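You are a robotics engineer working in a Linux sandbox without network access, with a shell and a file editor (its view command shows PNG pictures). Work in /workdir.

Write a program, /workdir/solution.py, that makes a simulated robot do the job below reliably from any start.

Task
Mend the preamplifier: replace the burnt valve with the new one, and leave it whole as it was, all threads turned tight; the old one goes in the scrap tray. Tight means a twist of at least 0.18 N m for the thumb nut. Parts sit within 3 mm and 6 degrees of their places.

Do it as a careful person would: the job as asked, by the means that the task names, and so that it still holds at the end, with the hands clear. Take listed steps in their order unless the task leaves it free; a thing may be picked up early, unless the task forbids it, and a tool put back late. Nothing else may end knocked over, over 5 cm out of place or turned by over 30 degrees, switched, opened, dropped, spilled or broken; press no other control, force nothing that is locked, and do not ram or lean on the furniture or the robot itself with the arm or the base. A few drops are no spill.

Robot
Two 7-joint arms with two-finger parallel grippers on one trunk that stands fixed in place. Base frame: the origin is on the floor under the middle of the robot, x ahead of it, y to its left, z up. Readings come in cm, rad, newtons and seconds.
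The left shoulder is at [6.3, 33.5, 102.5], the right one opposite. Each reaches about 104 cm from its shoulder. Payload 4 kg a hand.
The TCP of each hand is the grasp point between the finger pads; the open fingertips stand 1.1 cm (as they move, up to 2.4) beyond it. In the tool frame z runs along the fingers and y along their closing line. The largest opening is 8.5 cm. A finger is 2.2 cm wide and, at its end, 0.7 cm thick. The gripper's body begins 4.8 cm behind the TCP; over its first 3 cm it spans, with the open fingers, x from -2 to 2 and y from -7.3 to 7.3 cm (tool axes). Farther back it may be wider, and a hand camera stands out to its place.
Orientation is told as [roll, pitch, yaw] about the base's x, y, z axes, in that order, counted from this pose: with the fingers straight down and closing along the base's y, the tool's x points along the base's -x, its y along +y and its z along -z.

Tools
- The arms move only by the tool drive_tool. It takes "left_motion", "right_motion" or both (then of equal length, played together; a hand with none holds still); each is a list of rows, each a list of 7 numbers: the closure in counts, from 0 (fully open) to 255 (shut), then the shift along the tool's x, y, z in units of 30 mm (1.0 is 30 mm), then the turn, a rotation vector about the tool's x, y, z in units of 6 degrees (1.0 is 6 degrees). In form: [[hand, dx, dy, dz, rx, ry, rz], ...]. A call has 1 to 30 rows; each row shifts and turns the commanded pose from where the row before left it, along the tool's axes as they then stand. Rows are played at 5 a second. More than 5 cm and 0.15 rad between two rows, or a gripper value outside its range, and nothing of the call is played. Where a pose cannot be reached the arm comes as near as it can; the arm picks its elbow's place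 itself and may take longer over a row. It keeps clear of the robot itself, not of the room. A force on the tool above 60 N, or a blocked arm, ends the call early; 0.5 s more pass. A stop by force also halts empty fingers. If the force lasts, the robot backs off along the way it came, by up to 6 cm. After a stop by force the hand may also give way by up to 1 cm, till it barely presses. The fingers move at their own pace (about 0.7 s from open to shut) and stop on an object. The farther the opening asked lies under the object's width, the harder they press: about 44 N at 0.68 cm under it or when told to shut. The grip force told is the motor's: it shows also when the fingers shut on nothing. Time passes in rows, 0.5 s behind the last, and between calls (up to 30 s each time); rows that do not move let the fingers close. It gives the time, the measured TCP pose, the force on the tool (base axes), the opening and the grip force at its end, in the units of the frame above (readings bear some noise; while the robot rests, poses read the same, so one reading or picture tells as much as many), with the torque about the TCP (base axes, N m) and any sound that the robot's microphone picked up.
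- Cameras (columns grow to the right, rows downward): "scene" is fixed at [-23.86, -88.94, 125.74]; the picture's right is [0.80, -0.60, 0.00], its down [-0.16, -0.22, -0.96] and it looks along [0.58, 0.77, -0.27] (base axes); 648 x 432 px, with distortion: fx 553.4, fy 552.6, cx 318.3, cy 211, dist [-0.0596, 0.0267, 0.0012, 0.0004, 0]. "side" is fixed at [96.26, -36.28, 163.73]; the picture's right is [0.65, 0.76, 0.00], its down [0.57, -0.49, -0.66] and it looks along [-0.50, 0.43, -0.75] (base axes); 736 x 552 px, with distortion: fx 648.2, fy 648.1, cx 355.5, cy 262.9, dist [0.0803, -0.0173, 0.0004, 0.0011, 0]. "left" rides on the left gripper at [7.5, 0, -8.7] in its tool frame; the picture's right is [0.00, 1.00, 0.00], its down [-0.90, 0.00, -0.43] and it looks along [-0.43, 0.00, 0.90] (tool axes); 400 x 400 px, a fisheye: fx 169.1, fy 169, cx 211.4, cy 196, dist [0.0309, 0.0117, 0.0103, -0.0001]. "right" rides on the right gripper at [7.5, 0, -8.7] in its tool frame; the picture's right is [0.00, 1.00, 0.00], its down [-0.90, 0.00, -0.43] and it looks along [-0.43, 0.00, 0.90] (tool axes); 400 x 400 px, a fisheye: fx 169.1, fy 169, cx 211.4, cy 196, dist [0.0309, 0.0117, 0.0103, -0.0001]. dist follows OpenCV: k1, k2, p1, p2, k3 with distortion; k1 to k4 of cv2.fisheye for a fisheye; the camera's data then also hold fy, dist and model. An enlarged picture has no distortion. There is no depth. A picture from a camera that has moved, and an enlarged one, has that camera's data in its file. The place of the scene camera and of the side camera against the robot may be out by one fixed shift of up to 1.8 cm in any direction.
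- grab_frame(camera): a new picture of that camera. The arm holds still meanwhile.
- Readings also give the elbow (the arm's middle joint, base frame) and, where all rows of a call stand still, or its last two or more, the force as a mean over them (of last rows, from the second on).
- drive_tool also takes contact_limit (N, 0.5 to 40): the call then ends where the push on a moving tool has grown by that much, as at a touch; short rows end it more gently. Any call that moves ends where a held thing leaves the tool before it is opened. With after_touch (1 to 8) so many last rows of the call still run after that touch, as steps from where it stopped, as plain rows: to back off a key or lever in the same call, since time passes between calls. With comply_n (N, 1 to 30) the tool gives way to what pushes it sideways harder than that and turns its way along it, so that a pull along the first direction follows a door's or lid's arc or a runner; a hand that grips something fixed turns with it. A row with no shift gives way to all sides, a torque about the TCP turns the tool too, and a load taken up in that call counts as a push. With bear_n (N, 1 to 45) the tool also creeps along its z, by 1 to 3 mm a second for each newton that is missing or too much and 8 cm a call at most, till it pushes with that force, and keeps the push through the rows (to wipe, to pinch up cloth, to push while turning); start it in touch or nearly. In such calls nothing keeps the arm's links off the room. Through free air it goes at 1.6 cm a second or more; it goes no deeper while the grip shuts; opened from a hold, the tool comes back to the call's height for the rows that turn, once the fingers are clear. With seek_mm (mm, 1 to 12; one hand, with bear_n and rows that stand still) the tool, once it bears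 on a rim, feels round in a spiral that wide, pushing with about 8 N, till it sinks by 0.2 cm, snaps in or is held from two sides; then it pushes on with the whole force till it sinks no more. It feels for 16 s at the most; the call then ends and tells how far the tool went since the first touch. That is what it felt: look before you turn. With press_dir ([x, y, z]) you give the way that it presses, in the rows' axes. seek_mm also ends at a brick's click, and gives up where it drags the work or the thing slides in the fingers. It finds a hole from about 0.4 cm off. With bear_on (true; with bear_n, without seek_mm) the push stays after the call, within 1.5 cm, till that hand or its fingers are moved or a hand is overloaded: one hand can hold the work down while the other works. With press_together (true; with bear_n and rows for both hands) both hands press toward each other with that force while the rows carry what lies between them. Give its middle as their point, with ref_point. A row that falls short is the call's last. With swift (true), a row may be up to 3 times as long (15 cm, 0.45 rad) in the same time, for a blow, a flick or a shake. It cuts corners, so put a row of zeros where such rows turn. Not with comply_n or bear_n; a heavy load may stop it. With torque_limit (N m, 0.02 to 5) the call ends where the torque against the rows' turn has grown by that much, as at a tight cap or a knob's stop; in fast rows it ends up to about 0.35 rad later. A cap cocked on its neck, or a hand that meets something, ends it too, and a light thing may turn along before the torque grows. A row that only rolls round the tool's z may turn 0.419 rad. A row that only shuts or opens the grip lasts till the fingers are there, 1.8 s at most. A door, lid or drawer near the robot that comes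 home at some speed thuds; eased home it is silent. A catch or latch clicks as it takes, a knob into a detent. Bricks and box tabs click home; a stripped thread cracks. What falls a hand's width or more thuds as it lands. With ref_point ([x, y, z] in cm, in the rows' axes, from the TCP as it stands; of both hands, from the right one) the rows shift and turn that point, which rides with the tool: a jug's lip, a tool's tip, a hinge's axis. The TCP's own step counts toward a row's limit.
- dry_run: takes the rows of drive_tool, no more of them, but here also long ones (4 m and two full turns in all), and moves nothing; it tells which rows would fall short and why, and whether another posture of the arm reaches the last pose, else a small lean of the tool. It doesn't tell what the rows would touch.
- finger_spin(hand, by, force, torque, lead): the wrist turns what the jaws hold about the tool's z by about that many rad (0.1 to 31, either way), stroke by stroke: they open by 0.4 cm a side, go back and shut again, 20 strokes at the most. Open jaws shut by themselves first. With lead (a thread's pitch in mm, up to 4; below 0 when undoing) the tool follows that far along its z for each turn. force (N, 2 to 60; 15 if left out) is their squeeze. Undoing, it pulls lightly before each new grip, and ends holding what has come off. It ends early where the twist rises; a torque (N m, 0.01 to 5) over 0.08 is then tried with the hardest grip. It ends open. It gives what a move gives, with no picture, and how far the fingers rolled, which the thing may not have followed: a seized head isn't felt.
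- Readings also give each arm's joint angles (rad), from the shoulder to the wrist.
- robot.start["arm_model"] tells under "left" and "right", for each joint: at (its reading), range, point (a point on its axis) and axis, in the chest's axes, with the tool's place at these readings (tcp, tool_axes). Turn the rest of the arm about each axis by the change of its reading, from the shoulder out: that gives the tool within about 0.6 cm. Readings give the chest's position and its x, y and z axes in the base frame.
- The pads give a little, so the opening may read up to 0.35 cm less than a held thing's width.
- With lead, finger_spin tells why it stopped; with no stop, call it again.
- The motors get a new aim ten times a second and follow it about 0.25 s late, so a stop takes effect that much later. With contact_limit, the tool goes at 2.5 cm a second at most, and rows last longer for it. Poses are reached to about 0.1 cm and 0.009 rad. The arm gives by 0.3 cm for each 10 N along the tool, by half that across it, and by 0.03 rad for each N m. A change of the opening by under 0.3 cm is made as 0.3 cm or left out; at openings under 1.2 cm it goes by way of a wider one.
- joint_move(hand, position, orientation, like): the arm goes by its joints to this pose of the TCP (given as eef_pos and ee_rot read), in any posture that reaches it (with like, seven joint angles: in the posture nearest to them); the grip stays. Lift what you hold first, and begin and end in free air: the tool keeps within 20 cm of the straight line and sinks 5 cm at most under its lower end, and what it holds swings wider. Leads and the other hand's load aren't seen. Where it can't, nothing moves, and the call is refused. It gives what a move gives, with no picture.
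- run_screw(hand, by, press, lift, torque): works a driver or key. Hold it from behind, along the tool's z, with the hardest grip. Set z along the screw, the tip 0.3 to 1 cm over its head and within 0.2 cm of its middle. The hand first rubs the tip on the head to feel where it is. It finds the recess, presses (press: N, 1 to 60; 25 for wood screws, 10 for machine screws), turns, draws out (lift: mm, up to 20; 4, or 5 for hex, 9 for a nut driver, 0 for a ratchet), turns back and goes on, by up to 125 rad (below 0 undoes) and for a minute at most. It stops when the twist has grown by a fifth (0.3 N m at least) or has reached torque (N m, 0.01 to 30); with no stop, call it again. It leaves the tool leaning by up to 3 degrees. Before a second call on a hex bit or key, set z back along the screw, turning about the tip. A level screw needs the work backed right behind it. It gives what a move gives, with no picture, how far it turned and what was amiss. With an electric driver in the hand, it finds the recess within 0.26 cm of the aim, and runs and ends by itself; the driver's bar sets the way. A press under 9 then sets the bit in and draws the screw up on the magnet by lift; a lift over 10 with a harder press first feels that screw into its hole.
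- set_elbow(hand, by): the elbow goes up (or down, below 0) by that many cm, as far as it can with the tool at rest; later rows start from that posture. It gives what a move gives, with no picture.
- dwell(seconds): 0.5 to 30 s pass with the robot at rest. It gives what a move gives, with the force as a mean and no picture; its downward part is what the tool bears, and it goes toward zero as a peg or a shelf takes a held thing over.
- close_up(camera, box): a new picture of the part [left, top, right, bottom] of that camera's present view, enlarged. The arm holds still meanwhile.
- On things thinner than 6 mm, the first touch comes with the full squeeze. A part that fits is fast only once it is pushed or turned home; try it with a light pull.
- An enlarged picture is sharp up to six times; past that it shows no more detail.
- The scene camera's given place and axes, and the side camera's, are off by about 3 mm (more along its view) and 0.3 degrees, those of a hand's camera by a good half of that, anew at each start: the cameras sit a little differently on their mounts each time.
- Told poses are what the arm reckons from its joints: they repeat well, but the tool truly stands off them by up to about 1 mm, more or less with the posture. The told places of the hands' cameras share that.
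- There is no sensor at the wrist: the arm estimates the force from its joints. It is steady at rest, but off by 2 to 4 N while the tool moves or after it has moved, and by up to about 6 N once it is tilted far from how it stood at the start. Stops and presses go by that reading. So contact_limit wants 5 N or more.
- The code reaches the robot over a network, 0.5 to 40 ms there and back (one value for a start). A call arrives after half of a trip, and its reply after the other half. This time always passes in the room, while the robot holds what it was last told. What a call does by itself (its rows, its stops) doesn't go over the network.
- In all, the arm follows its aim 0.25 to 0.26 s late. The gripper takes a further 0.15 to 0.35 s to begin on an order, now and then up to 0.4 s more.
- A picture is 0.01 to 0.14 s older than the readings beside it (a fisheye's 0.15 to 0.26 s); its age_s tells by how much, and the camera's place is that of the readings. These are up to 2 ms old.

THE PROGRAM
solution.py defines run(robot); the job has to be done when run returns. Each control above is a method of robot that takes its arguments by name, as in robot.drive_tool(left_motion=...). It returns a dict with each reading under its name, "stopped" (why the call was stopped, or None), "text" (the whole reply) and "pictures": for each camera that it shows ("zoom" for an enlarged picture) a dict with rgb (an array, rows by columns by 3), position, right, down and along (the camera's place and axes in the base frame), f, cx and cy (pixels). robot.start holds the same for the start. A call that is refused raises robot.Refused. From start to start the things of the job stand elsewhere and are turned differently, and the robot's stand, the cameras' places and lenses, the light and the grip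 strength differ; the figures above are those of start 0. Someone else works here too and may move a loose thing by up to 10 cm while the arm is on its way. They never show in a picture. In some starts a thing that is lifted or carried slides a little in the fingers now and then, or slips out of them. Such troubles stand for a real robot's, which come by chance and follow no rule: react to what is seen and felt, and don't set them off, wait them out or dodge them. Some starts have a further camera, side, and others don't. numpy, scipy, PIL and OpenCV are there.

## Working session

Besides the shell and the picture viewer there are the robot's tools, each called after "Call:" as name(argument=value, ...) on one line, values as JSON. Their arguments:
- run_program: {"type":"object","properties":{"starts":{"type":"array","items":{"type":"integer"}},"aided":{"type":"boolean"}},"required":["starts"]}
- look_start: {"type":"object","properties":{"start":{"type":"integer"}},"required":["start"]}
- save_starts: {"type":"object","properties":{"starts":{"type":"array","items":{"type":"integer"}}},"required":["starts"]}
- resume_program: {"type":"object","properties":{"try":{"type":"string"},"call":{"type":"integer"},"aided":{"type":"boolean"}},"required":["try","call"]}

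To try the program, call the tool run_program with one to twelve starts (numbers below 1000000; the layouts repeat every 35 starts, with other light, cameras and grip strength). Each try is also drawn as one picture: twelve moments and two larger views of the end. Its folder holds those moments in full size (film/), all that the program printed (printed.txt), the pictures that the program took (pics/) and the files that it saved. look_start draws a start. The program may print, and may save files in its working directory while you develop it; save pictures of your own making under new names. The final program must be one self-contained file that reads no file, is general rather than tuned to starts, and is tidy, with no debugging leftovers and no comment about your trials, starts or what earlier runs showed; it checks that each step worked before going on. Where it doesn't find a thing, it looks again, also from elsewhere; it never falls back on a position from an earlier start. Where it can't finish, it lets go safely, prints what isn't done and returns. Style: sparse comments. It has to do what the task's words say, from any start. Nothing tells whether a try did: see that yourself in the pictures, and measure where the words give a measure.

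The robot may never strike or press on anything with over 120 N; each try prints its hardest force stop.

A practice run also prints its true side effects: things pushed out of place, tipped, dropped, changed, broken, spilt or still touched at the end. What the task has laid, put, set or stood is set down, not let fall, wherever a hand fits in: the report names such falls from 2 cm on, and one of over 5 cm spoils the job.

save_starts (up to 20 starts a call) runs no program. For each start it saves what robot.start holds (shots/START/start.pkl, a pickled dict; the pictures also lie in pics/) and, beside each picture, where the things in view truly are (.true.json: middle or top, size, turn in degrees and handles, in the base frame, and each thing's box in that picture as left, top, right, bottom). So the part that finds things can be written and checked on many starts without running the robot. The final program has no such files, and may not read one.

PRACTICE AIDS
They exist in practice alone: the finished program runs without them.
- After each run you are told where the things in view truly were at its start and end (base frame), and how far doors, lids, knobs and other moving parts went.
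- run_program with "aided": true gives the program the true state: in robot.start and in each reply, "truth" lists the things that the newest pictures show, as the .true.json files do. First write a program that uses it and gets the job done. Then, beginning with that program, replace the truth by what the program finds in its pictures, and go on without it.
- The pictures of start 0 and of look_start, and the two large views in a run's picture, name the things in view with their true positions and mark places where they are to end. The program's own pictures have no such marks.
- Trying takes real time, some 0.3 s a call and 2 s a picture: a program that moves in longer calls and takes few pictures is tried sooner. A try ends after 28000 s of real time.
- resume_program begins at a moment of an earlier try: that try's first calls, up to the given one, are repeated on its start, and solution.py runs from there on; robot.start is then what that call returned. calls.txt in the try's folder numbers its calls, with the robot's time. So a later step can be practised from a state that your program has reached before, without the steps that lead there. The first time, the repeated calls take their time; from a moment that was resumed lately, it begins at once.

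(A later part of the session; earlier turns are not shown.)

Call:
run_program(starts=[20,21,23,26,28,30,33,17,19,29,13,9], aided=true)

```text
start 20: the program ran to its end; ended at 1705 s after 839 calls; force stops 0; side effects: none; picture: runs/035_start20/film.png
truly, at the start (base frame, cm): preamplifier chassis middle [61.2, 8.1, 84.1], turned -92.0 degrees; valve cage middle [59.3, 8.2, 85.4], turned -92.0 degrees; valve middle [59.5, 12.7, 85.0], turned -92.0 degrees; valve middle [59.3, 8.2, 85.0], turned -92.0 degrees; valve middle [65.1, -9.5, 80.9], turned -92.0 degrees; thumb nut middle [59.6, 16.4, 90.6], turned -92.0 degrees; thumb nut middle [59.0, 0.0, 90.6], turned -92.0 degrees; burnt valve middle [59.2, 3.7, 85.0], turned -92.0 degrees; scrap tray top [56.8, -19.0, 77.3], turned -92.0 degrees; scrap tray middle [56.8, -19.0, 78.4], turned -92.0 degrees
truly, at the end (base frame, cm): preamplifier chassis middle [61.2, 8.1, 84.1], turned -92.0 degrees; valve cage middle [59.3, 8.3, 85.4], turned -92.0 degrees; valve middle [59.5, 12.7, 85.0], turned -92.0 degrees; valve middle [59.3, 8.2, 85.0], turned -92.0 degrees; valve middle [59.2, 3.7, 85.0], turned -92.0 degrees; thumb nut middle [59.6, 16.4, 90.6], turned 88.0 degrees; thumb nut middle [59.0, 0.0, 90.6], turned -112.0 degrees; burnt valve middle [56.1, -18.2, 78.8], turned -173.0 degrees; scrap tray top [56.8, -18.9, 77.3], turned -92.0 degrees; scrap tray middle [56.8, -18.9, 78.4], turned -92.0 degrees
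truly, parts that move: cassette deck forward button slides from 0 (shut) to 2 (open) mm: -0 at the start, -0 to -0 on the way, -0 at the end; cassette deck stop button slides from 0 (shut) to 2 (open) mm: -0 at the start, -0 to -0 on the way, -0 at the end; cassette deck play button slides from 0 (shut) to 2 (open) mm: -0 at the start, -0 to -0 on the way, -0 at the end; cassette deck dub button slides from 0 (shut) to 2 (open) mm: -0 at the start, -0 to -0 on the way, -0 at the end; cassette deck rewind button slides from 0 (shut) to 2 (open) mm: -0 at the start, -0 to -0 on the way, -0 at the end; cassette deck input knob turns from 0 (shut) to 270 (open) degrees: 162 at the start, 162 to 162 on the way, 162 at the end; cassette deck power switch turns from 0 (shut) to 50 (open) degrees: 0 at the start, 0 to 0 on the way, 0 at the end; cable tester test button slides from 0 (shut) to 2 (open) mm: -0 at the start, -0 to -0 on the way, -0 at the end
Trouble: something lies under the cage.
calls 840 real 2081 began 15:18:32

start 21: the program ran to its end; ended at 1881 s after 904 calls; force stops 0; side effects: none; picture: runs/035_start21/film.png
truly, at the start (base frame, cm): preamplifier chassis middle [55.9, 2.4, 84.1], turned -94.0 degrees; valve cage middle [54.0, 2.5, 85.4], turned -94.0 degrees; valve middle [54.3, 7.0, 85.0], turned -94.0 degrees; valve middle [54.0, 2.5, 85.0], turned -94.0 degrees; valve middle [59.1, -15.4, 80.9], turned -94.0 degrees; thumb nut middle [54.6, 10.7, 90.6], turned -94.0 degrees; thumb nut middle [53.4, -5.6, 90.6], turned -94.0 degrees; burnt valve middle [53.7, -2.0, 85.0], turned -94.0 degrees; scrap tray top [50.5, -24.5, 77.3], turned -94.0 degrees
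truly, at the end (base frame, cm): preamplifier chassis middle [55.9, 2.4, 84.1], turned -94.0 degrees; valve cage middle [54.0, 2.6, 85.4], turned -94.0 degrees; valve middle [54.3, 7.0, 85.0], turned -94.0 degrees; valve middle [54.0, 2.6, 85.0], turned -94.0 degrees; valve middle [53.7, -1.9, 85.0], turned -94.0 degrees; thumb nut middle [54.6, 10.7, 90.6], turned 171.0 degrees; thumb nut middle [53.4, -5.6, 90.6], turned 105.0 degrees; burnt valve middle [50.4, -24.1, 78.8], turned 58.0 degrees; scrap tray top [50.5, -24.5, 77.3], turned -94.0 degrees; preamplifier leaflet middle [57.5, 61.3, 89.3], turned -95.0 degrees; scrap tray middle [50.5, -24.5, 78.4], turned -94.0 degrees; cable tester test button middle [74.2, 44.5, 80.7], slid to -0.0 (shut 0.0, open 0.2); drum sampler erase button middle [73.5, -47.5, 80.7], slid to -0.0 (shut 0.0, open 0.2); disc writer verify button middle [73.0, -30.3, 80.2], slid to -0.0 (shut 0.0, open 0.2); cassette deck power switch middle [75.9, 26.0, 83.5], turned to 0.0 degrees (shut 0.0, open 50.0); drum sampler play button middle [76.5, -47.5, 80.7], slid to -0.0 (shut 0.0, open 0.2)
truly, parts that move: cable tester test button slides from 0 (shut) to 2 (open) mm: -0 at the start, -0 to -0 on the way, -0 at the end; cassette deck power switch turns from 0 (shut) to 50 (open) degrees: 0 at the start, 0 to 0 on the way, 0 at the end; drum sampler erase button slides from 0 (shut) to 2 (open) mm: -0 at the start, -0 to -0 on the way, -0 at the end; disc writer verify button slides from 0 (shut) to 2 (open) mm: -0 at the start, -0 to -0 on the way, -0 at the end; drum sampler play button slides from 0 (shut) to 2 (open) mm: -0 at the start, -0 to -0 on the way, -0 at the end; cassette deck dub button slides from 0 (shut) to 2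 (open) mm: -0 at the start, -0 to -0 on the way, -0 at the end; cassette deck stop button slides from 0 (shut) to 2 (open) mm: -0 at the start, -0 to -0 on the way, -0 at the end; cassette deck forward button slides from 0 (shut) to 2 (open) mm: -0 at the start, -0 to -0 on the way, -0 at the end
Trouble INJECTED left nut at [-8.2  0.  18.5]
Trouble: the left nut left the fingers.
calls 904 real 2338 began 15:17:57

start 23: the program ran to its end; ended at 1813 s after 920 calls; force stops 0; side effects: none; picture: runs/035_start23/film.png
truly, at the start (base frame, cm): preamplifier chassis middle [57.3, 7.0, 84.1], turned -89.0 degrees; valve cage middle [55.4, 7.0, 85.4], turned -89.0 degrees; valve middle [55.3, 11.5, 85.0], turned -89.0 degrees; valve middle [55.4, 7.0, 85.0], turned -89.0 degrees; valve middle [62.3, -10.4, 80.9], turned -89.0 degrees; thumb nut middle [55.2, 15.2, 90.6], turned -89.0 degrees; thumb nut middle [55.6, -1.2, 90.6], turned -89.0 degrees; burnt valve middle [55.5, 2.5, 85.0], turned -89.0 degrees; scrap tray top [54.5, -20.3, 77.3], turned -89.0 degrees; scrap tray middle [54.5, -20.3, 78.4], turned -89.0 degrees; disc writer write button middle [73.0, -13.7, 80.2], slid to -0.0 (shut 0.0, open 0.2); preamplifier service board middle [57.3, 7.0, 77.1], turned -89.0 degrees
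truly, at the end (base frame, cm): preamplifier chassis middle [57.3, 7.0, 84.1], turned -89.0 degrees; valve cage middle [55.4, 6.9, 85.4], turned -89.0 degrees; valve middle [55.3, 11.5, 85.0], turned -89.0 degrees; valve middle [55.4, 7.0, 85.0], turned -89.0 degrees; valve middle [55.5, 2.5, 85.0], turned -89.0 degrees; thumb nut middle [55.2, 15.2, 90.6], turned 59.0 degrees; thumb nut middle [55.6, -1.2, 90.6], turned 125.0 degrees; burnt valve middle [54.5, -20.2, 78.8], turned 54.0 degrees; scrap tray top [54.5, -20.3, 77.3], turned -89.0 degrees; cassette deck power switch middle [75.9, 31.0, 83.5], turned to 0.0 degrees (shut 0.0, open 50.0); drum sampler erase button middle [73.5, -42.5, 80.7], slid to -0.0 (shut 0.0, open 0.2); preamplifier leaflet middle [57.4, 67.5, 89.3], turned -88.0 degrees; scrap tray middle [54.5, -20.3, 78.4], turned -89.0 degrees; cable tester test button middle [74.2, 49.5, 80.7], slid to -0.0 (shut 0.0, open 0.2); drum sampler play button middle [76.5, -42.5, 80.7], slid to -0.0 (shut 0.0, open 0.2); cassette deck rewind button middle [74.5, 23.5, 82.6], slid to -0.0 (shut 0.0, open 0.2)
truly, parts that move: disc writer write button slides from 0 (shut) to 2 (open) mm: -0 at the start, -0 to -0 on the way, -0 at the end; cassette deck power switch turns from 0 (shut) to 50 (open) degrees: 0 at the start, 0 to 0 on the way, 0 at the end; cable tester test button slides from 0 (shut) to 2 (open) mm: -0 at the start, -0 to -0 on the way, -0 at the end; cassette deck rewind button slides from 0 (shut) to 2 (open) mm: -0 at the start, -0 to -0 on the way, -0 at the end; drum sampler erase button slides from 0 (shut) to 2 (open) mm: -0 at the start, -0 to -0 on the way, -0 at the end; drum sampler play button slides from 0 (shut) to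 2 (open) mm: -0 at the start, -0 to -0 on the way, -0 at the end; cassette deck dub button slides from 0 (shut) to 2 (open) mm: -0 at the start, -0 to -0 on the way, -0 at the end; cassette deck stop button slides from 0 (shut) to 2 (open) mm: -0 at the start, -0 to -0 on the way, -0 at the end
Trouble INJECTED clamp bar at [-23.9   5.8  14.7]
Trouble: the clamp bar left the fingers.
Trouble INJECTED left nut at [-11.8  -0.6  18.5]
Trouble: the left nut left the fingers.
calls 919 real 2346 began 15:17:57

start 26: the program ran to its end; ended at 2066 s after 1062 calls; force stops 0; side effects: none; picture: runs/035_start26/film.png
truly, at the start (base frame, cm): preamplifier chassis middle [62.3, -1.8, 84.1], turned -90.0 degrees; valve cage middle [60.4, -1.8, 85.4], turned -90.0 degrees; valve middle [60.4, 2.7, 85.0], turned -90.0 degrees; valve middle [60.4, -1.8, 85.0], turned -90.0 degrees; valve middle [66.7, -19.3, 80.9], turned -90.0 degrees; thumb nut middle [60.4, 6.4, 90.6], turned -90.0 degrees; thumb nut middle [60.4, -10.0, 90.6], turned -90.0 degrees; burnt valve middle [60.4, -6.3, 85.0], turned -90.0 degrees; scrap tray top [58.7, -29.0, 77.3], turned -90.0 degrees; scrap tray middle [58.7, -29.0, 78.4], turned -90.0 degrees; preamplifier service board middle [62.3, -1.8, 77.1], turned -90.0 degrees
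truly, at the end (base frame, cm): preamplifier chassis middle [62.3, -1.8, 84.1], turned -90.0 degrees; clamp bar middle [60.4, -1.8, 89.0], turned -90.0 degrees; valve cage middle [60.4, -1.8, 85.4], turned -90.0 degrees; valve middle [60.4, 2.7, 85.0], turned -90.0 degrees; valve middle [60.4, -1.8, 85.0], turned -90.0 degrees; valve middle [60.3, -6.3, 85.0], turned -91.0 degrees; thumb nut middle [60.4, 6.4, 90.6], turned 161.0 degrees; thumb nut middle [60.3, -10.0, 90.6], turned -4.0 degrees; burnt valve middle [59.0, -29.7, 78.8], turned 169.0 degrees; scrap tray top [58.7, -29.0, 77.3], turned -90.0 degrees; scrap tray middle [58.7, -29.0, 78.4], turned -90.0 degrees; preamplifier leaflet middle [62.1, 69.3, 89.3], turned -88.0 degrees
truly, parts that move: cassette deck input knob turns from 0 (shut) to 270 (open) degrees: 162 at the start, 162 to 162 on the way, 162 at the end; cassette deck dub button slides from 0 (shut) to 2 (open) mm: -0 at the start, -0 to -0 on the way, -0 at the end; cassette deck stop button slides from 0 (shut) to 2 (open) mm: -0 at the start, -0 to -0 on the way, -0 at the end; disc writer write button slides from 0 (shut) to 2 (open) mm: -0 at the start, -0 to -0 on the way, -0 at the end; cassette deck forward button slides from 0 (shut) to 2 (open) mm: -0 at the start, -0 to -0 on the way, -0 at the end; cassette deck play button slides from 0 (shut) to 2 (open) mm: -0 at the start, -0 to -0 on the way, -0 at the end; cassette deck rewind button slides from 0 (shut) to 2 (open) mm: -0 at the start, -0 to -0 on the way, -0 at the end; cassette deck power switch turns from 0 (shut) to 50 (open) degrees: 0 at the start, 0 to 0 on the way, 0 at the end
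Trouble INJECTED clamp bar at [-24.1   5.7  18.4]
Trouble: the clamp bar left the fingers.
Trouble INJECTED clamp bar at [-24.    5.9  14.7]
Trouble: the clamp bar left the fingers.
Trouble INJECTED clamp bar at [-24.1   5.6   5.3]
Trouble: the clamp bar left the fingers.
Trouble INJECTED clamp bar at [-2.6 -3.  18.4]
Trouble: the clamp bar left the fingers.
Trouble: something is in the way of the left hand.
calls 1059 real 2586 began 15:17:57

start 28: the program ran to its end; ended at 2296 s after 1282 calls; force stops 0; side effects: valve bar on the floor; picture: runs/035_start28/film.png
truly, at the start (base frame, cm): preamplifier chassis middle [56.5, 5.7, 84.1], turned -89.0 degrees; valve cage middle [54.6, 5.6, 85.4], turned -89.0 degrees; valve middle [54.5, 10.1, 85.0], turned -89.0 degrees; valve middle [54.6, 5.6, 85.0], turned -89.0 degrees; valve middle [61.4, -11.7, 80.9], turned -89.0 degrees; thumb nut middle [54.4, 13.8, 90.6], turned -89.0 degrees; thumb nut middle [54.8, -2.6, 90.6], turned -89.0 degrees; burnt valve middle [54.7, 1.1, 85.0], turned -89.0 degrees; scrap tray top [53.7, -21.6, 77.3], turned -89.0 degrees; preamplifier service board middle [56.5, 5.7, 77.1], turned -89.0 degrees
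truly, at the end (base frame, cm): preamplifier chassis middle [56.5, 5.7, 84.1], turned -89.0 degrees; clamp bar middle [10.6, 39.9, 0.4], turned 68.0 degrees; valve cage middle [49.3, 29.6, 81.4], turned -88.0 degrees; valve middle [54.5, 10.1, 85.0], turned -89.0 degrees; valve middle [54.6, 5.6, 85.0], turned -89.0 degrees; valve middle [61.4, -11.7, 80.9], turned -89.0 degrees; thumb nut middle [55.4, 25.2, 77.7], turned 172.0 degrees; thumb nut middle [50.6, -11.6, 77.7], turned -145.0 degrees; burnt valve middle [54.7, 1.1, 85.0], turned -89.0 degrees; scrap tray top [53.7, -21.6, 77.3], turned -89.0 degrees; preamplifier leaflet middle [57.8, 65.2, 89.3], turned -85.0 degrees; scrap tray middle [53.7, -21.6, 78.4], turned -89.0 degrees; drum sampler erase button middle [73.5, -47.5, 80.7], slid to -0.0 (shut 0.0, open 0.2); cable tester test button middle [74.2, 44.5, 80.7], slid to -0.0 (shut 0.0, open 0.2); disc writer verify button middle [73.0, -30.3, 80.2], slid to -0.0 (shut 0.0, open 0.2); cassette deck power switch middle [75.9, 26.0, 83.5], turned to 0.0 degrees (shut 0.0, open 50.0)
truly, parts that move: cable tester test button slides from 0 (shut) to 2 (open) mm: -0 at the start, -0 to -0 on the way, -0 at the end; cassette deck power switch turns from 0 (shut) to 50 (open) degrees: 0 at the start, 0 to 0 on the way, 0 at the end; drum sampler erase button slides from 0 (shut) to 2 (open) mm: -0 at the start, -0 to -0 on the way, -0 at the end; drum sampler play button slides from 0 (shut) to 2 (open) mm: -0 at the start, -0 to -0 on the way, -0 at the end; cassette deck stop button slides from 0 (shut) to 2 (open) mm: -0 at the start, -0 to -0 on the way, -0 at the end; cassette deck dub button slides from 0 (shut) to 2 (open) mm: -0 at the start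, -0 to -0 on the way, -0 at the end; cassette deck forward button slides from 0 (shut) to 2 (open) mm: -0 at the start, -0 to -0 on the way, -0 at the end; cassette deck play button slides from 0 (shut) to 2 (open) mm: -0 at the start, -0 to -0 on the way, -0 at the end
Trouble INJECTED left nut at [-16.2   0.9  18.6]
Trouble: the left nut left the fingers.
Trouble INJECTED clamp bar at [-24.1   5.8   5.2]
Trouble: the clamp bar left the fingers.
Trouble INJECTED clamp bar at [-7.6 -9.1 18.5]
Trouble: the clamp bar left the fingers.
Trouble: the clamp bar was not found.
Trouble: the clamp bar was not found.
Trouble: the clamp bar was not found.
Trouble: the clamp bar was not found.
Trouble: the clamp bar was not found.
Trouble: the clamp bar was not found.
Not done: loop on; loop off; find the burnt valve; put the burnt valve in the tray; plug in the new valve; put back the clamp bar; put back the cage; screw on the left nut; screw on the right nut
calls 1280 real 2711 began 15:18:34

start 30: the program ran to its end; ended at 1786 s after 894 calls; force stops 0; side effects: none; picture: runs/035_start30/film.png
truly, at the start (base frame, cm): preamplifier chassis middle [61.3, 4.2, 84.1], turned -93.0 degrees; valve cage middle [59.4, 4.3, 85.4], turned -93.0 degrees; valve middle [59.6, 8.8, 85.0], turned -93.0 degrees; valve middle [59.4, 4.3, 85.0], turned -93.0 degrees; valve middle [65.0, -13.5, 80.9], turned -93.0 degrees; thumb nut middle [59.8, 12.5, 90.6], turned -93.0 degrees; thumb nut middle [59.0, -3.9, 90.6], turned -93.0 degrees; burnt valve middle [59.2, -0.2, 85.0], turned -93.0 degrees; scrap tray top [56.6, -22.8, 77.3], turned -93.0 degrees; scrap tray middle [56.6, -22.8, 78.4], turned -93.0 degrees; preamplifier service board middle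 [61.3, 4.2, 77.1], turned -93.0 degrees
truly, at the end (base frame, cm): preamplifier chassis middle [61.3, 4.2, 84.1], turned -92.0 degrees; clamp bar middle [59.4, 4.3, 89.0], turned -93.0 degrees; valve cage middle [59.4, 4.3, 85.4], turned -93.0 degrees; valve middle [59.6, 8.8, 85.0], turned -92.0 degrees; valve middle [59.4, 4.3, 85.0], turned -92.0 degrees; valve middle [59.2, -0.2, 85.0], turned -92.0 degrees; thumb nut middle [59.8, 12.5, 90.6], turned 84.0 degrees; thumb nut middle [59.1, -3.9, 90.6], turned -64.0 degrees; burnt valve middle [56.5, -22.5, 78.8], turned 84.0 degrees; scrap tray top [56.6, -22.8, 77.3], turned -93.0 degrees; scrap tray middle [56.6, -22.8, 78.4], turned -93.0 degrees; preamplifier leaflet middle [61.7, 67.0, 89.3], turned -97.0 degrees
truly, parts that move: cassette deck stop button slides from 0 (shut) to 2 (open) mm: -0 at the start, -0 to -0 on the way, -0 at the end; cassette deck forward button slides from 0 (shut) to 2 (open) mm: -0 at the start, -0 to -0 on the way, -0 at the end; cassette deck dub button slides from 0 (shut) to 2 (open) mm: -0 at the start, -0 to -0 on the way, -0 at the end; cassette deck play button slides from 0 (shut) to 2 (open) mm: -0 at the start, -0 to -0 on the way, -0 at the end; cassette deck rewind button slides from 0 (shut) to 2 (open) mm: -0 at the start, -0 to -0 on the way, -0 at the end; cassette deck input knob turns from 0 (shut) to 270 (open) degrees: 162 at the start, 162 to 162 on the way, 162 at the end; disc writer write button slides from 0 (shut) to 2 (open) mm: -0 at the start, -0 to -0 on the way, -0 at the end; cassette deck power switch turns from 0 (shut) to 50 (open) degrees: 0 at the start, 0 to 0 on the way, 0 at the end
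Trouble INJECTED clamp bar at [-24.    5.8   3.6]
Trouble: the clamp bar left the fingers.
calls 894 real 2319 began 15:17:58

start 33: the program ran to its end; ended at 1655 s after 881 calls; force stops 0; side effects: valve bar on the floor; picture: runs/035_start33/film.png
truly, at the start (base frame, cm): preamplifier chassis middle [61.2, -5.0, 84.1], turned -89.0 degrees; valve cage middle [59.3, -5.1, 85.4], turned -89.0 degrees; valve middle [59.3, -0.6, 85.0], turned -89.0 degrees; valve middle [59.3, -5.1, 85.0], turned -89.0 degrees; valve middle [66.1, -22.4, 80.9], turned -89.0 degrees; thumb nut middle [59.2, 3.1, 90.6], turned -89.0 degrees; thumb nut middle [59.5, -13.2, 90.6], turned -89.0 degrees; burnt valve middle [59.4, -9.5, 85.0], turned -89.0 degrees; scrap tray top [58.2, -32.3, 77.3], turned -89.0 degrees; scrap tray middle [58.2, -32.3, 78.4], turned -89.0 degrees; disc writer write button middle [78.0, -28.7, 80.2], slid to -0.0 (shut 0.0, open 0.2)
truly, at the end (base frame, cm): preamplifier chassis middle [61.3, -5.0, 84.1], turned -89.0 degrees; clamp bar middle [33.1, 1.5, 1.7], turned -61.0 degrees; valve cage middle [54.1, 18.8, 81.4], turned -89.0 degrees; valve middle [59.3, -0.6, 85.0], turned -89.0 degrees; valve middle [59.4, -5.1, 85.0], turned -89.0 degrees; valve middle [66.1, -22.4, 80.9], turned -89.0 degrees; thumb nut middle [60.2, 14.4, 77.7], turned -96.0 degrees; thumb nut middle [55.1, -22.5, 77.7], turned 88.0 degrees; burnt valve middle [59.5, -9.6, 85.0], turned -89.0 degrees; scrap tray top [58.2, -32.3, 77.3], turned -89.0 degrees; preamplifier leaflet middle [60.8, 58.1, 89.3], turned -90.0 degrees; scrap tray middle [58.2, -32.3, 78.4], turned -89.0 degrees
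truly, parts that move: disc writer write button slides from 0 (shut) to 2 (open) mm: -0 at the start, -0 to -0 on the way, -0 at the end; cassette deck dub button slides from 0 (shut) to 2 (open) mm: -0 at the start, -0 to -0 on the way, -0 at the end; cassette deck stop button slides from 0 (shut) to 2 (open) mm: -0 at the start, -0 to -0 on the way, -0 at the end; cassette deck forward button slides from 0 (shut) to 2 (open) mm: -0 at the start, -0 to -0 on the way, -0 at the end; cassette deck input knob turns from 0 (shut) to 270 (open) degrees: 162 at the start, 162 to 162 on the way, 162 at the end; cassette deck play button slides from 0 (shut) to 2 (open) mm: -0 at the start, -0 to -0 on the way, -0 at the end; cassette deck rewind button slides from 0 (shut) to 2 (open) mm: -0 at the start, -0 to -0 on the way, -0 at the end; cassette deck power switch turns from 0 (shut) to 50 (open) degrees: 0 at the start, 0 to 0 on the way, 0 at the end
Trouble INJECTED clamp bar at [-0.   0.  15.7]
Trouble: the clamp bar left the fingers.
Trouble INJECTED clamp bar at [-24.    5.8   3.8]
Trouble: the clamp bar left the fingers.
Trouble INJECTED clamp bar at [-9.  -7.8 18.5]
Trouble: the clamp bar left the fingers.
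Trouble: no hand can get at the clamp bar.
Trouble: the clamp bar was not found.
Trouble: the fingers missed the clamp bar.
Trouble: the clamp bar was not found.
Trouble: the fingers missed the clamp bar.
Trouble: the fingers missed the clamp bar.
Not done: loop on; loop off; find the burnt valve; put the burnt valve in the tray; plug in the new valve; put back the clamp bar; put back the cage; screw on the left nut; screw on the right nut
calls 879 real 1906 began 15:19:12

start 17: the program ran to its end; ended at 1807 s after 899 calls; force stops 0; side effects: none; picture: runs/035_start17/film.png
truly, at the start (base frame, cm): preamplifier chassis middle [61.9, 14.2, 84.1], turned -92.0 degrees; valve cage middle [60.0, 14.3, 85.4], turned -92.0 degrees; valve middle [60.2, 18.8, 85.0], turned -92.0 degrees; valve middle [60.0, 14.3, 85.0], turned -92.0 degrees; valve middle [65.6, -3.5, 80.9], turned -92.0 degrees; thumb nut middle [60.3, 22.5, 90.6], turned -92.0 degrees; thumb nut middle [59.6, 6.1, 90.6], turned -92.0 degrees; burnt valve middle [59.8, 9.8, 85.0], turned -92.0 degrees; scrap tray top [57.2, -12.8, 77.3], turned -92.0 degrees; scrap tray middle [57.2, -12.8, 78.4], turned -92.0 degrees
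truly, at the end (base frame, cm): preamplifier chassis middle [61.9, 14.2, 84.1], turned -93.0 degrees; clamp bar middle [60.0, 14.3, 89.0], turned -92.0 degrees; valve cage middle [60.0, 14.2, 85.4], turned -93.0 degrees; valve middle [60.2, 18.8, 85.0], turned -93.0 degrees; valve middle [60.0, 14.3, 85.0], turned -93.0 degrees; valve middle [59.8, 9.8, 85.0], turned -93.0 degrees; thumb nut middle [60.3, 22.5, 90.6], turned 75.0 degrees; thumb nut middle [59.6, 6.1, 90.6], turned -80.0 degrees; burnt valve middle [57.2, -12.9, 78.8], turned -176.0 degrees; scrap tray top [57.2, -12.8, 77.3], turned -92.0 degrees; drum sampler erase button middle [78.5, -42.5, 80.7], slid to -0.0 (shut 0.0, open 0.2)
truly, parts that move: drum sampler erase button slides from 0 (shut) to 2 (open) mm: -0 at the start, -0 to -0 on the way, -0 at the end; cassette deck forward button slides from 0 (shut) to 2 (open) mm: -0 at the start, -0 to -0 on the way, -0 at the end; cassette deck stop button slides from 0 (shut) to 2 (open) mm: -0 at the start, -0 to -0 on the way, -0 at the end; cassette deck play button slides from 0 (shut) to 2 (open) mm: -0 at the start, -0 to -0 on the way, -0 at the end; cassette deck dub button slides from 0 (shut) to 2 (open) mm: -0 at the start, -0 to -0 on the way, -0 at the end; cassette deck rewind button slides from 0 (shut) to 2 (open) mm: -0 at the start, -0 to -0 on the way, -0 at the end; cassette deck input knob turns from 0 (shut) to 270 (open) degrees: 162 at the start, 162 to 162 on the way, 162 at the end; cassette deck power switch turns from 0 (shut) to 50 (open) degrees: 0 at the start, 0 to 0 on the way, 0 at the end
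Trouble INJECTED clamp bar at [-24.    5.8  18.5]
Trouble: the clamp bar left the fingers.
Trouble INJECTED clamp bar at [-23.8   5.8   5.2]
Trouble: the clamp bar left the fingers.
calls 898 real 2170 began 15:19:10

start 19: the program ran to its end; ended at 933 s after 417 calls; force stops 0; side effects: none; picture: runs/035_start19/film.png
truly, at the start (base frame, cm): preamplifier chassis middle [66.3, 14.7, 84.1], turned -92.0 degrees; valve cage middle [64.4, 14.7, 85.4], turned -92.0 degrees; valve middle [64.6, 19.2, 85.0], turned -92.0 degrees; valve middle [64.4, 14.7, 85.0], turned -92.0 degrees; valve middle [70.4, -2.9, 80.9], turned -92.0 degrees; thumb nut middle [64.7, 22.9, 90.6], turned -92.0 degrees; thumb nut middle [64.2, 6.5, 90.6], turned -92.0 degrees; burnt valve middle [64.3, 10.2, 85.0], turned -92.0 degrees; scrap tray top [62.1, -12.4, 77.3], turned -92.0 degrees
truly, at the end (base frame, cm): preamplifier chassis middle [66.3, 14.7, 84.1], turned -92.0 degrees; clamp bar middle [67.8, 18.8, 82.3], turned -91.0 degrees; valve cage middle [60.3, 39.0, 81.4], turned -91.0 degrees; valve middle [64.6, 19.2, 85.0], turned -92.0 degrees; valve middle [64.4, 14.7, 85.0], turned -92.0 degrees; valve middle [70.4, -2.9, 80.9], turned -92.0 degrees; thumb nut middle [66.3, 34.2, 77.7], turned 117.0 degrees; thumb nut middle [59.6, -2.2, 77.7], turned -127.0 degrees; burnt valve middle [64.3, 10.2, 85.0], turned -92.0 degrees; scrap tray top [62.1, -12.4, 77.3], turned -92.0 degrees
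truly, parts that move: cassette deck forward button slides from 0 (shut) to 2 (open) mm: -0 at the start, -0 to -0 on the way, -0 at the end; cassette deck play button slides from 0 (shut) to 2 (open) mm: -0 at the start, -0 to -0 on the way, -0 at the end; cassette deck stop button slides from 0 (shut) to 2 (open) mm: -0 at the start, -0 to -0 on the way, -0 at the end; cassette deck rewind button slides from 0 (shut) to 2 (open) mm: -0 at the start, -0 to -0 on the way, -0 at the end; cassette deck dub button slides from 0 (shut) to 2 (open) mm: -0 at the start, -0 to -0 on the way, -0 at the end; cassette deck power switch turns from 0 (shut) to 50 (open) degrees: 0 at the start, 0 to 0 on the way, 0 at the end; cassette deck input knob turns from 0 (shut) to 270 (open) degrees: 162 at the start, 162 to 162 on the way, 162 at the end; disc writer write button slides from 0 (shut) to 2 (open) mm: -0 at the start, -0 to -0 on the way, -0 at the end
Trouble INJECTED clamp bar at [ 0.1  0.1 16.3]
Trouble: the clamp bar left the fingers.
Trouble INJECTED clamp bar at [-7.4  1.7 18.5]
Trouble: the clamp bar left the fingers.
Trouble: no hand can get at the clamp bar.
Trouble: no hand can get at the clamp bar.
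Trouble: no hand can get at the clamp bar.
Trouble: no hand can get at the clamp bar.
Trouble: no hand can get at the clamp bar.
Trouble: no hand can get at the clamp bar.
Not done: take off the clamp bar; loop on; loop off; find the burnt valve; put the burnt valve in the tray; plug in the new valve; put back the clamp bar; put back the cage; screw on the left nut; screw on the right nut
calls 416 real 1106 began 15:18:30

start 29: the program ran to its end; ended at 1971 s after 997 calls; force stops 0; side effects: none; picture: runs/035_start29/film.png
truly, at the start (base frame, cm): preamplifier chassis middle [66.2, -0.9, 84.1], turned -88.0 degrees; valve cage middle [64.3, -1.0, 85.4], turned -88.0 degrees; valve middle [64.1, 3.5, 85.0], turned -88.0 degrees; valve middle [64.3, -1.0, 85.0], turned -88.0 degrees; valve middle [71.3, -18.3, 80.9], turned -88.0 degrees; thumb nut middle [64.0, 7.2, 90.6], turned -88.0 degrees; thumb nut middle [64.5, -9.2, 90.6], turned -88.0 degrees; burnt valve middle [64.4, -5.5, 85.0], turned -88.0 degrees; scrap tray top [63.6, -28.2, 77.3], turned -88.0 degrees; scrap tray middle [63.6, -28.2, 78.4], turned -88.0 degrees
truly, at the end (base frame, cm): preamplifier chassis middle [66.2, -0.9, 84.1], turned -88.0 degrees; clamp bar middle [64.3, -1.1, 89.0], turned -88.0 degrees; valve cage middle [64.3, -0.9, 85.4], turned -88.0 degrees; valve middle [64.1, 3.5, 85.0], turned -88.0 degrees; valve middle [64.3, -1.0, 85.0], turned -88.0 degrees; valve middle [64.4, -5.5, 85.0], turned -88.0 degrees; thumb nut middle [64.0, 7.2, 90.6], turned -134.0 degrees; thumb nut middle [64.5, -9.2, 90.6], turned -170.0 degrees; burnt valve middle [63.7, -28.7, 78.8], turned 61.0 degrees; scrap tray top [63.6, -28.3, 77.3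], turned -88.0 degrees; preamplifier leaflet middle [66.2, 58.5, 89.3], turned -93.0 degrees; scrap tray middle [63.6, -28.3, 78.4], turned -88.0 degrees
truly, parts that move: cassette deck dub button slides from 0 (shut) to 2 (open) mm: -0 at the start, -0 to -0 on the way, -0 at the end; cassette deck stop button slides from 0 (shut) to 2 (open) mm: -0 at the start, -0 to -0 on the way, -0 at the end; cassette deck forward button slides from 0 (shut) to 2 (open) mm: -0 at the start, -0 to -0 on the way, -0 at the end; cassette deck input knob turns from 0 (shut) to 270 (open) degrees: 162 at the start, 162 to 162 on the way, 162 at the end; cassette deck play button slides from 0 (shut) to 2 (open) mm: -0 at the start, -0 to -0 on the way, -0 at the end; cassette deck rewind button slides from 0 (shut) to 2 (open) mm: -0 at the start, -0 to -0 on the way, -0 at the end; cassette deck power switch turns from 0 (shut) to 50 (open) degrees: 0 at the start, 0 to 0 on the way, 0 at the end; cable tester test button slides from 0 (shut) to 2 (open) mm: -0 at the start, -0 to -0 on the way, -0 at the end
Trouble INJECTED clamp bar at [-23.3   8.6   5.6]
Trouble: the clamp bar left the fingers.
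Trouble INJECTED clamp bar at [-24.2   5.9   5.3]
Trouble: the clamp bar left the fingers.
Trouble INJECTED clamp bar at [-24.1   5.9   4.3]
Trouble: the clamp bar left the fingers.
calls 995 real 2399 began 15:19:07

start 13: the program ran to its end; ended at 1764 s after 882 calls; force stops 0; side effects: none; picture: runs/035_start13/film.png
truly, at the start (base frame, cm): preamplifier chassis middle [51.0, 50.1, 84.1], turned -44.0 degrees; valve cage middle [49.7, 48.7, 85.4], turned -44.0 degrees; valve middle [46.5, 51.9, 85.0], turned -44.0 degrees; valve middle [49.7, 48.7, 85.0], turned -44.0 degrees; valve middle [66.7, 41.1, 80.9], turned -44.0 degrees; thumb nut middle [43.8, 54.4, 90.6], turned -44.0 degrees; thumb nut middle [55.6, 43.0, 90.6], turned -44.0 degrees; burnt valve middle [52.9, 45.6, 85.0], turned -44.0 degrees; scrap tray top [68.1, 28.6, 77.3], turned -44.0 degrees
truly, at the end (base frame, cm): preamplifier chassis middle [51.0, 50.1, 84.1], turned -44.0 degrees; valve cage middle [49.8, 48.7, 85.4], turned -44.0 degrees; valve middle [46.5, 51.8, 85.0], turned -44.0 degrees; valve middle [49.7, 48.7, 85.0], turned -44.0 degrees; valve middle [52.9, 45.6, 85.0], turned -44.0 degrees; thumb nut middle [43.8, 54.4, 90.6], turned -106.0 degrees; thumb nut middle [55.6, 43.0, 90.6], turned -28.0 degrees; burnt valve middle [68.3, 28.6, 78.8], turned 86.0 degrees; scrap tray top [68.1, 28.6, 77.3], turned -44.0 degrees; preamplifier service board middle [51.0, 50.1, 77.1], turned -44.0 degrees; cassette deck dub button middle [65.1, 61.5, 82.6], slid to -0.0 (shut 0.0, open 0.2); cassette deck input knob middle [71.1, 57.6, 83.1], turned to 162.0 degrees (shut 0.0, open 270.0); scrap tray middle [68.1, 28.6, 78.4], turned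 -44.0 degrees; cassette deck stop button middle [62.2, 64.3, 82.6], slid to -0.0 (shut 0.0, open 0.2); cassette deck forward button middle [59.4, 67.2, 82.6], slid to -0.0 (shut 0.0, open 0.2)
truly, parts that move: cassette deck dub button slides from 0 (shut) to 2 (open) mm: -0 at the start, -0 to -0 on the way, -0 at the end; cassette deck input knob turns from 0 (shut) to 270 (open) degrees: 162 at the start, 162 to 162 on the way, 162 at the end; cassette deck stop button slides from 0 (shut) to 2 (open) mm: -0 at the start, -0 to -0 on the way, -0 at the end; cassette deck forward button slides from 0 (shut) to 2 (open) mm: -0 at the start, -0 to -0 on the way, -0 at the end; cassette deck play button slides from 0 (shut) to 2 (open) mm: -0 at the start, -0 to -0 on the way, -0 at the end; cassette deck rewind button slides from 0 (shut) to 2 (open) mm: -0 at the start, -0 to -0 on the way, -0 at the end; cassette deck power switch turns from 0 (shut) to 50 (open) degrees: 0 at the start, 0 to 0 on the way, 0 at the end; cable tester test button slides from 0 (shut) to 2 (open) mm: -0 at the start, -0 to -0 on the way, -0 at the end
Trouble INJECTED left nut at [-9.8  0.2 18.6]
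Trouble: the left nut left the fingers.
calls 882 real 2176 began 15:18:33

start 9: the program ran to its end; ended at 1978 s after 1004 calls; force stops 0; side effects: none; picture: runs/035_start9/film.png
truly, at the start (base frame, cm): preamplifier chassis middle [61.0, 3.4, 84.1], turned -88.0 degrees; valve cage middle [59.1, 3.3, 85.4], turned -88.0 degrees; valve middle [58.9, 7.8, 85.0], turned -88.0 degrees; valve middle [59.1, 3.3, 85.0], turned -88.0 degrees; valve middle [66.2, -14.0, 80.9], turned -88.0 degrees; thumb nut middle [58.8, 11.5, 90.6], turned -88.0 degrees; thumb nut middle [59.4, -4.9, 90.6], turned -88.0 degrees; burnt valve middle [59.3, -1.2, 85.0], turned -88.0 degrees; scrap tray top [58.5, -24.0, 77.3], turned -88.0 degrees; preamplifier service board middle [61.0, 3.4, 77.1], turned -88.0 degrees
truly, at the end (base frame, cm): preamplifier chassis middle [61.0, 3.3, 84.1], turned -88.0 degrees; clamp bar middle [59.1, 3.3, 89.0], turned -88.0 degrees; valve cage middle [59.1, 3.3, 85.4], turned -88.0 degrees; valve middle [58.9, 7.8, 85.0], turned -88.0 degrees; valve middle [59.1, 3.3, 85.0], turned -88.0 degrees; valve middle [59.3, -1.2, 85.0], turned -88.0 degrees; thumb nut middle [58.8, 11.5, 90.6], turned -30.0 degrees; thumb nut middle [59.4, -4.9, 90.6], turned -151.0 degrees; burnt valve middle [57.3, -24.5, 78.8], turned -161.0 degrees; scrap tray top [58.5, -24.0, 77.3], turned -88.0 degrees; preamplifier leaflet middle [61.9, 63.0, 89.3], turned -89.0 degrees; scrap tray middle [58.5, -24.0, 78.4], turned -88.0 degrees
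truly, parts that move: cassette deck forward button slides from 0 (shut) to 2 (open) mm: -0 at the start, -0 to -0 on the way, -0 at the end; cassette deck play button slides from 0 (shut) to 2 (open) mm: -0 at the start, -0 to -0 on the way, -0 at the end; cassette deck stop button slides from 0 (shut) to 2 (open) mm: -0 at the start, -0 to -0 on the way, -0 at the end; cassette deck rewind button slides from 0 (shut) to 2 (open) mm: -0 at the start, -0 to -0 on the way, -0 at the end; cassette deck dub button slides from 0 (shut) to 2 (open) mm: -0 at the start, -0 to -0 on the way, -0 at the end; cassette deck input knob turns from 0 (shut) to 270 (open) degrees: 162 at the start, 162 to 162 on the way, 162 at the end; cassette deck power switch turns from 0 (shut) to 50 (open) degrees: 0 at the start, 0 to 0 on the way, 0 at the end; cable tester test button slides from 0 (shut) to 2 (open) mm: -0 at the start, -0 to -0 on the way, -0 at the end
Trouble INJECTED clamp bar at [-24.    5.7  18.3]
Trouble: the clamp bar left the fingers.
Trouble INJECTED clamp bar at [-24.5   6.    5.2]
Trouble: the clamp bar left the fingers.
Trouble INJECTED clamp bar at [-23.9   5.8  16.6]
Trouble: the clamp bar left the fingers.
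Trouble INJECTED clamp bar at [-24.1   5.5   4.8]
Trouble: the clamp bar left the fingers.
calls 1001 real 2394 began 15:19:12
```

```bash
cd /workdir && for s in 19 26 33 29; do echo == $s; grep 'BAR\|Trouble' runs/035_start$s/log.txt | grep -v 'left the fingers' | cut -c1-140 | head -14; done; grep -B14 -A3 'lies under' runs/035_start20/log.txt | cut -c1-190; python dev/ev.py 035 | grep -i 'seek\|==\|spins' | cut -c1-150 | paste -sd' ' | sed 's/== runs/\n/g' | cut -c1-330
```

```text
== 19
Trouble INJECTED clamp bar at [ 0.1  0.1 16.3]
Trouble INJECTED clamp bar at [-7.4  1.7 18.5]
  BAR #307 [-4.2, 3.17, 5.32] y0.74 t0.7,-36.2 pitch -0 ([-4.2, 3.3, 5.5], 142)
Trouble: no hand can get at the clamp bar.
  BAR #328 [-4.19, 3.18, 5.47] y0.68 t1.0,-37.2 pitch -1 ([-4.2, 3.3, 5.5], 142)
Trouble: no hand can get at the clamp bar.
  BAR #349 [-4.21, 3.18, 5.41] y0.75 t0.7,-36.4 pitch -0 ([-4.2, 3.3, 5.5], 142)
Trouble: no hand can get at the clamp bar.
  BAR #370 [-4.22, 3.16, 5.4] y0.75 t0.5,-36.4 pitch -0 ([-4.2, 3.3, 5.5], 142)
Trouble: no hand can get at the clamp bar.
  BAR #391 [-4.21, 3.19, 5.47] y0.68 t1.0,-36.4 pitch -1 ([-4.2, 3.3, 5.5], 142)
Trouble: no hand can get at the clamp bar.
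  BAR #412 [-4.19, 3.2, 5.48] y0.83 t0.8,-36.7 pitch -0 ([-4.2, 3.3, 5.5], 142)
Trouble: no hand can get at the clamp bar.
== 26
Trouble INJECTED clamp bar at [-24.1   5.7  18.4]
  BAR #309 [-24.08, 5.8, 0.54] y-1.00 t-0.5,-0.0 pitch 0 ([-24.2, 5.9, 0.5], 0)
Trouble INJECTED clamp bar at [-24.    5.9  14.7]
  BAR #352 [-24.03, 5.5, 0.58] y-1.99 t-0.4,0.0 pitch 0 ([-24.1, 5.6, 0.5], 0)
Trouble INJECTED clamp bar at [-24.1   5.6   5.3]
  BAR #392 [-24.05, 5.44, 0.65] y-2.42 t-0.4,0.0 pitch 0 ([-24.1, 5.5, 0.5], 0)
Trouble INJECTED clamp bar at [-2.6 -3.  18.4]
  BAR none 429 ([-4.5, -5.3, 7.0], 15)
  BAR #458 [-4.36, -5.42, 6.9] y-0.81 t15.2,-0.2 pitch -15 ([-4.5, -5.3, 7.0], 15)
Trouble: something is in the way of the left hand.
  BAR #703 [-25.54, 8.42, 0.49] y-0.16 t-0.0,0.0 pitch 0 ([-25.6, 8.4, 0.5], 0)
== 33
Trouble INJECTED clamp bar at [-0.   0.  15.7]
Trouble INJECTED clamp bar at [-24.    5.8   3.8]
  BAR #354 [-24.07, 5.76, 0.57] y-0.04 t-0.3,0.0 pitch 0 ([-24.1, 5.8, 0.4], 0)
Trouble INJECTED clamp bar at [-9.  -7.8 18.5]
  BAR none 383 ([-7.0, -26.1, -75.2], 90)
  BAR #416 [-3.45, -8.35, 1.26] y-0.02 t-0.2,-56.8 pitch 0 ([-7.0, -26.1, -75.2], 90)
Trouble: no hand can get at the clamp bar.
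  BAR none 452 ([-7.0, -26.1, -75.2], 90)
  BAR none 470 ([-7.0, -26.1, -75.2], 90)
  BAR none 490 ([-7.0, -26.1, -75.2], 90)
  BAR none 508 ([-7.0, -26.1, -75.2], 90)
  BAR none 528 ([-7.0, -26.1, -75.2], 90)
  BAR none 546 ([-7.0, -26.1, -75.2], 90)
  BAR none 565 ([-7.0, -26.1, -75.2], 90)
== 29
  BAR #321 [-23.23, 8.7, 0.42] y0.24 t-0.5,0.0 pitch 1 ([-23.3, 8.7, 0.2], 0)
Trouble INJECTED clamp bar at [-23.3   8.6   5.6]
  BAR #364 [-23.28, 8.9, 0.43] y1.59 t-0.3,-0.0 pitch 0 ([-23.3, 8.8, 0.2], 0)
Trouble INJECTED clamp bar at [-24.2   5.9   5.3]
  BAR #602 [-24.16, 5.92, 0.57] y-0.02 t-0.3,0.0 pitch 0 ([-24.2, 5.8, 0.2], 0)
Trouble INJECTED clamp bar at [-24.1   5.9   4.3]
  BAR #645 [-24.16, 5.98, 0.57] y-0.42 t-0.5,0.0 pitch 1 ([-24.2, 5.9, 0.2], 0)
   #219 l drive n5  p[59.35, 8.09, 101.64] w5.60 F[1.0, 0.3, -3.0] q[0.3, 0.7, -0.3, 0.9, 0.2, 1.5, 1.1]
   #220 l drive n1  p[59.37, 8.09, 101.62] w5.60 F[0.7, 0.4, -2.6] q[0.3, 0.7, -0.3, 0.9, 0.2, 1.5, 1.1]
   #221 l drive n13  p[55.26, 32.2, 101.81] w5.60 F[-1.1, 0.2, -1.1] q[-0.2, 0.5, -0.3, 1.3, 0.2, 1.3, 1.5]
   #222 l drive n1  p[55.28, 32.15, 101.67] w5.60 F[-1.6, 0.3, -1.7] q[-0.2, 0.5, -0.3, 1.3, 0.2, 1.3, 1.5]
  fit #224 sight_load [55.34, 32.19, 101.88] y-91.95 t0.0,0.4 share [0.77, 0.76, 0.76] moved [-0.04, -0.05, 0.12] y-0.04 t0.4,0.0 | valve cage err[0.04, -0.01, -0.12] tilt0
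   #225 l drive n30 {'contact_limit': 8.0} p[55.27, 32.26, 87.2] w5.60 F[0.9, -0.6, 0.7] q[-0.2, 0.6, -0.3, 1.6, 0.2, 0.9, 1.4]
   #226 l drive n1  p[55.26, 32.11, 87.13] w5.60 F[0.2, -1.2, -0.6] q[-0.2, 0.6, -0.3, 1.6, 0.2, 0.9, 1.4]
  fit #228 sight_load [55.28, 32.17, 87.36] y-91.95 t-0.2,0.0 share [0.79, 0.79, 0.79] moved [-0.0, 0.03, 0.0] y0.00 t0.0,0.0 | valve cage err[-0.02, -0.03, -0.24] tilt0
   #229 l drive n1  p[55.22, 32.19, 87.21] w5.60 F[0.9, -0.3, -2.6] q[-0.2, 0.6, -0.3, 1.6, 0.2, 1.0, 1.4]
   #230 l drive n1  p[55.21, 32.21, 87.1] w5.60 F[1.0, 1.7, -2.3] q[-0.2, 0.6, -0.3, 1.6, 0.2, 0.9, 1.4]
   #231 l drive n1  p[55.31, 32.13, 87.14] w5.60 F[-0.4, 0.8, -1.8] q[-0.2, 0.6, -0.3, 1.6, 0.2, 0.9, 1.4]
   #232 l drive n1  p[55.2, 32.2, 87.06] w5.60 F[-0.4, 1.2, -3.5] q[-0.2, 0.6, -0.3, 1.6, 0.2, 0.9, 1.4]
   #233 l drive n11 {'contact_limit': 6.0} p[55.22, 32.13, 86.63] w5.60 F[0.3, 0.6, 1.2] q[-0.2, 0.6, -0.3, 1.6, 0.2, 0.9, 1.4] stopped=stopped in row 5 (left hand): the force on the tool ch
   #234 l drive n9 {'contact_limit': 6.0} p[55.24, 32.13, 86.63] w5.60 F[0.4, -0.3, 0.4] q[-0.2, 0.6, -0.3, 1.6, 0.2, 0.9, 1.4] stopped=stopped in row 3 (left hand): the force on the tool ch
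Trouble: something lies under the cage.
   #236 l drive n8  p[55.27, 32.2, 101.83] w5.60 F[0.1, 0.8, -0.5] q[-0.2, 0.5, -0.3, 1.3, 0.2, 1.3, 1.5]
   #237 l drive n6  p[67.0, 31.83, 101.73] w5.60 F[-1.8, -0.4, -1.7] q[-0.1, 0.8, -0.3, 0.8, 0.2, 1.6, 1.5]
   #238 l drive n1  p[67.09, 31.73, 101.78] w5.60 F[-1.0, -0.5, -1.2] q[-0.1, 0.8, -0.3, 0.8, 0.2, 1.6, 1.5]

/035_start13    spins -14.4 -14.4 -11.3O -13.9 -13.9 -13.9O 15.01 15.01 8.29T 0.733T 15.18 15.18 8.221T 0.035T 
/035_start17    spins -14.1 -14.1 -10.9O -13.6 -13.6 -13.6O 14.48 14.48 9.111T 5.271T 14.48 14.48 9.564T 0.175T 
/035_start19    spins -14.1 -13.9 -10.8O -13.6 -13.6 -13.6O 
/035_start20    spins -13.9 -13.9 -10.8O -13.4 -13.4 -13.4 14.48 14.48 10.01T 0.384T 14.66 14.66 9.285T 2.321T 
/035_start21    spins -13.9 -13.9 -10.8T -13.4 -13.4 -13.4O 14.66 14.66 9.477T 11.53 2.723T 0.768T 14.66 14.66 9.303T 2.356T 
/035_start23    spins -14.1 -14.1 -10.9O -13.4 -13.4 -13.4O 14.83 14.83 11.90T 0.175T 14.83 14.83 8.116T 0.82T 
/035_start26    976 #976 r drive n10 {'bear_n': 8,'seek_mm': 4} p[60.41,-9.92,92.92] w2.40 F[-0.2,1.1,1.5] stopped=stopped in row 10 (right hand): it sank and bear    spins -13.6 -13.6 -13.6O -14.1 -13.9 -10.8T 14.48 14.48 9.111T 5.288T 15.18 14.13 9.198T 0.192T 
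/035_start28    spins -14.1 -13.9 -10.9O -13.4 -13.4 -13.4 
/035_start29    791 #791 l drive n10 {'bear_n': 8,'seek_mm': 4} p[63.94,7.23,92.99] w2.40 F[-0.2,0.9,2.0] stopped=stopped in row 10 (left hand): it sank and bears     913 #913 r drive n10 {'bear_n': 8,'seek_mm': 4} p[64.51,-9.13,92.93] w2.40 F[1.6,0.3,0.2] stopped=stopped in row 10 (right hand): it sank and bears    spins -13.6 
/035_start30    683 #683 l drive n10 {'bear_n': 8,'seek_mm': 4} p[59.7,12.51,92.78] w2.40 F[0.8,0.1,2.2] stopped=stopped in row 10 (left hand): it sank and bears a    spins -13.9 -13.7 -10.6O -14.1 -14.1 -14.1O 14.48 14.48 10.01T 1.937T 15.01 13.96 9.023T 0.367T 
/035_start33    spins -13.6 -13.6 -13.4O -13.9 -13.9 -10.8O 
/035_start9    917 #917 r drive n10 {'bear_n': 8,'seek_mm': 4} p[59.43,-4.83,92.84] w2.41 F[2.7,-1.1,-0.8] stopped=stopped in row 10 (right hand): it sank and bea    spins -13.7 -13.7 -13.7 -14.1 -14.1 -14.1 14.66 14.66 9.058T 0.192T 15.18 14.13 9.215T 0.384T
```

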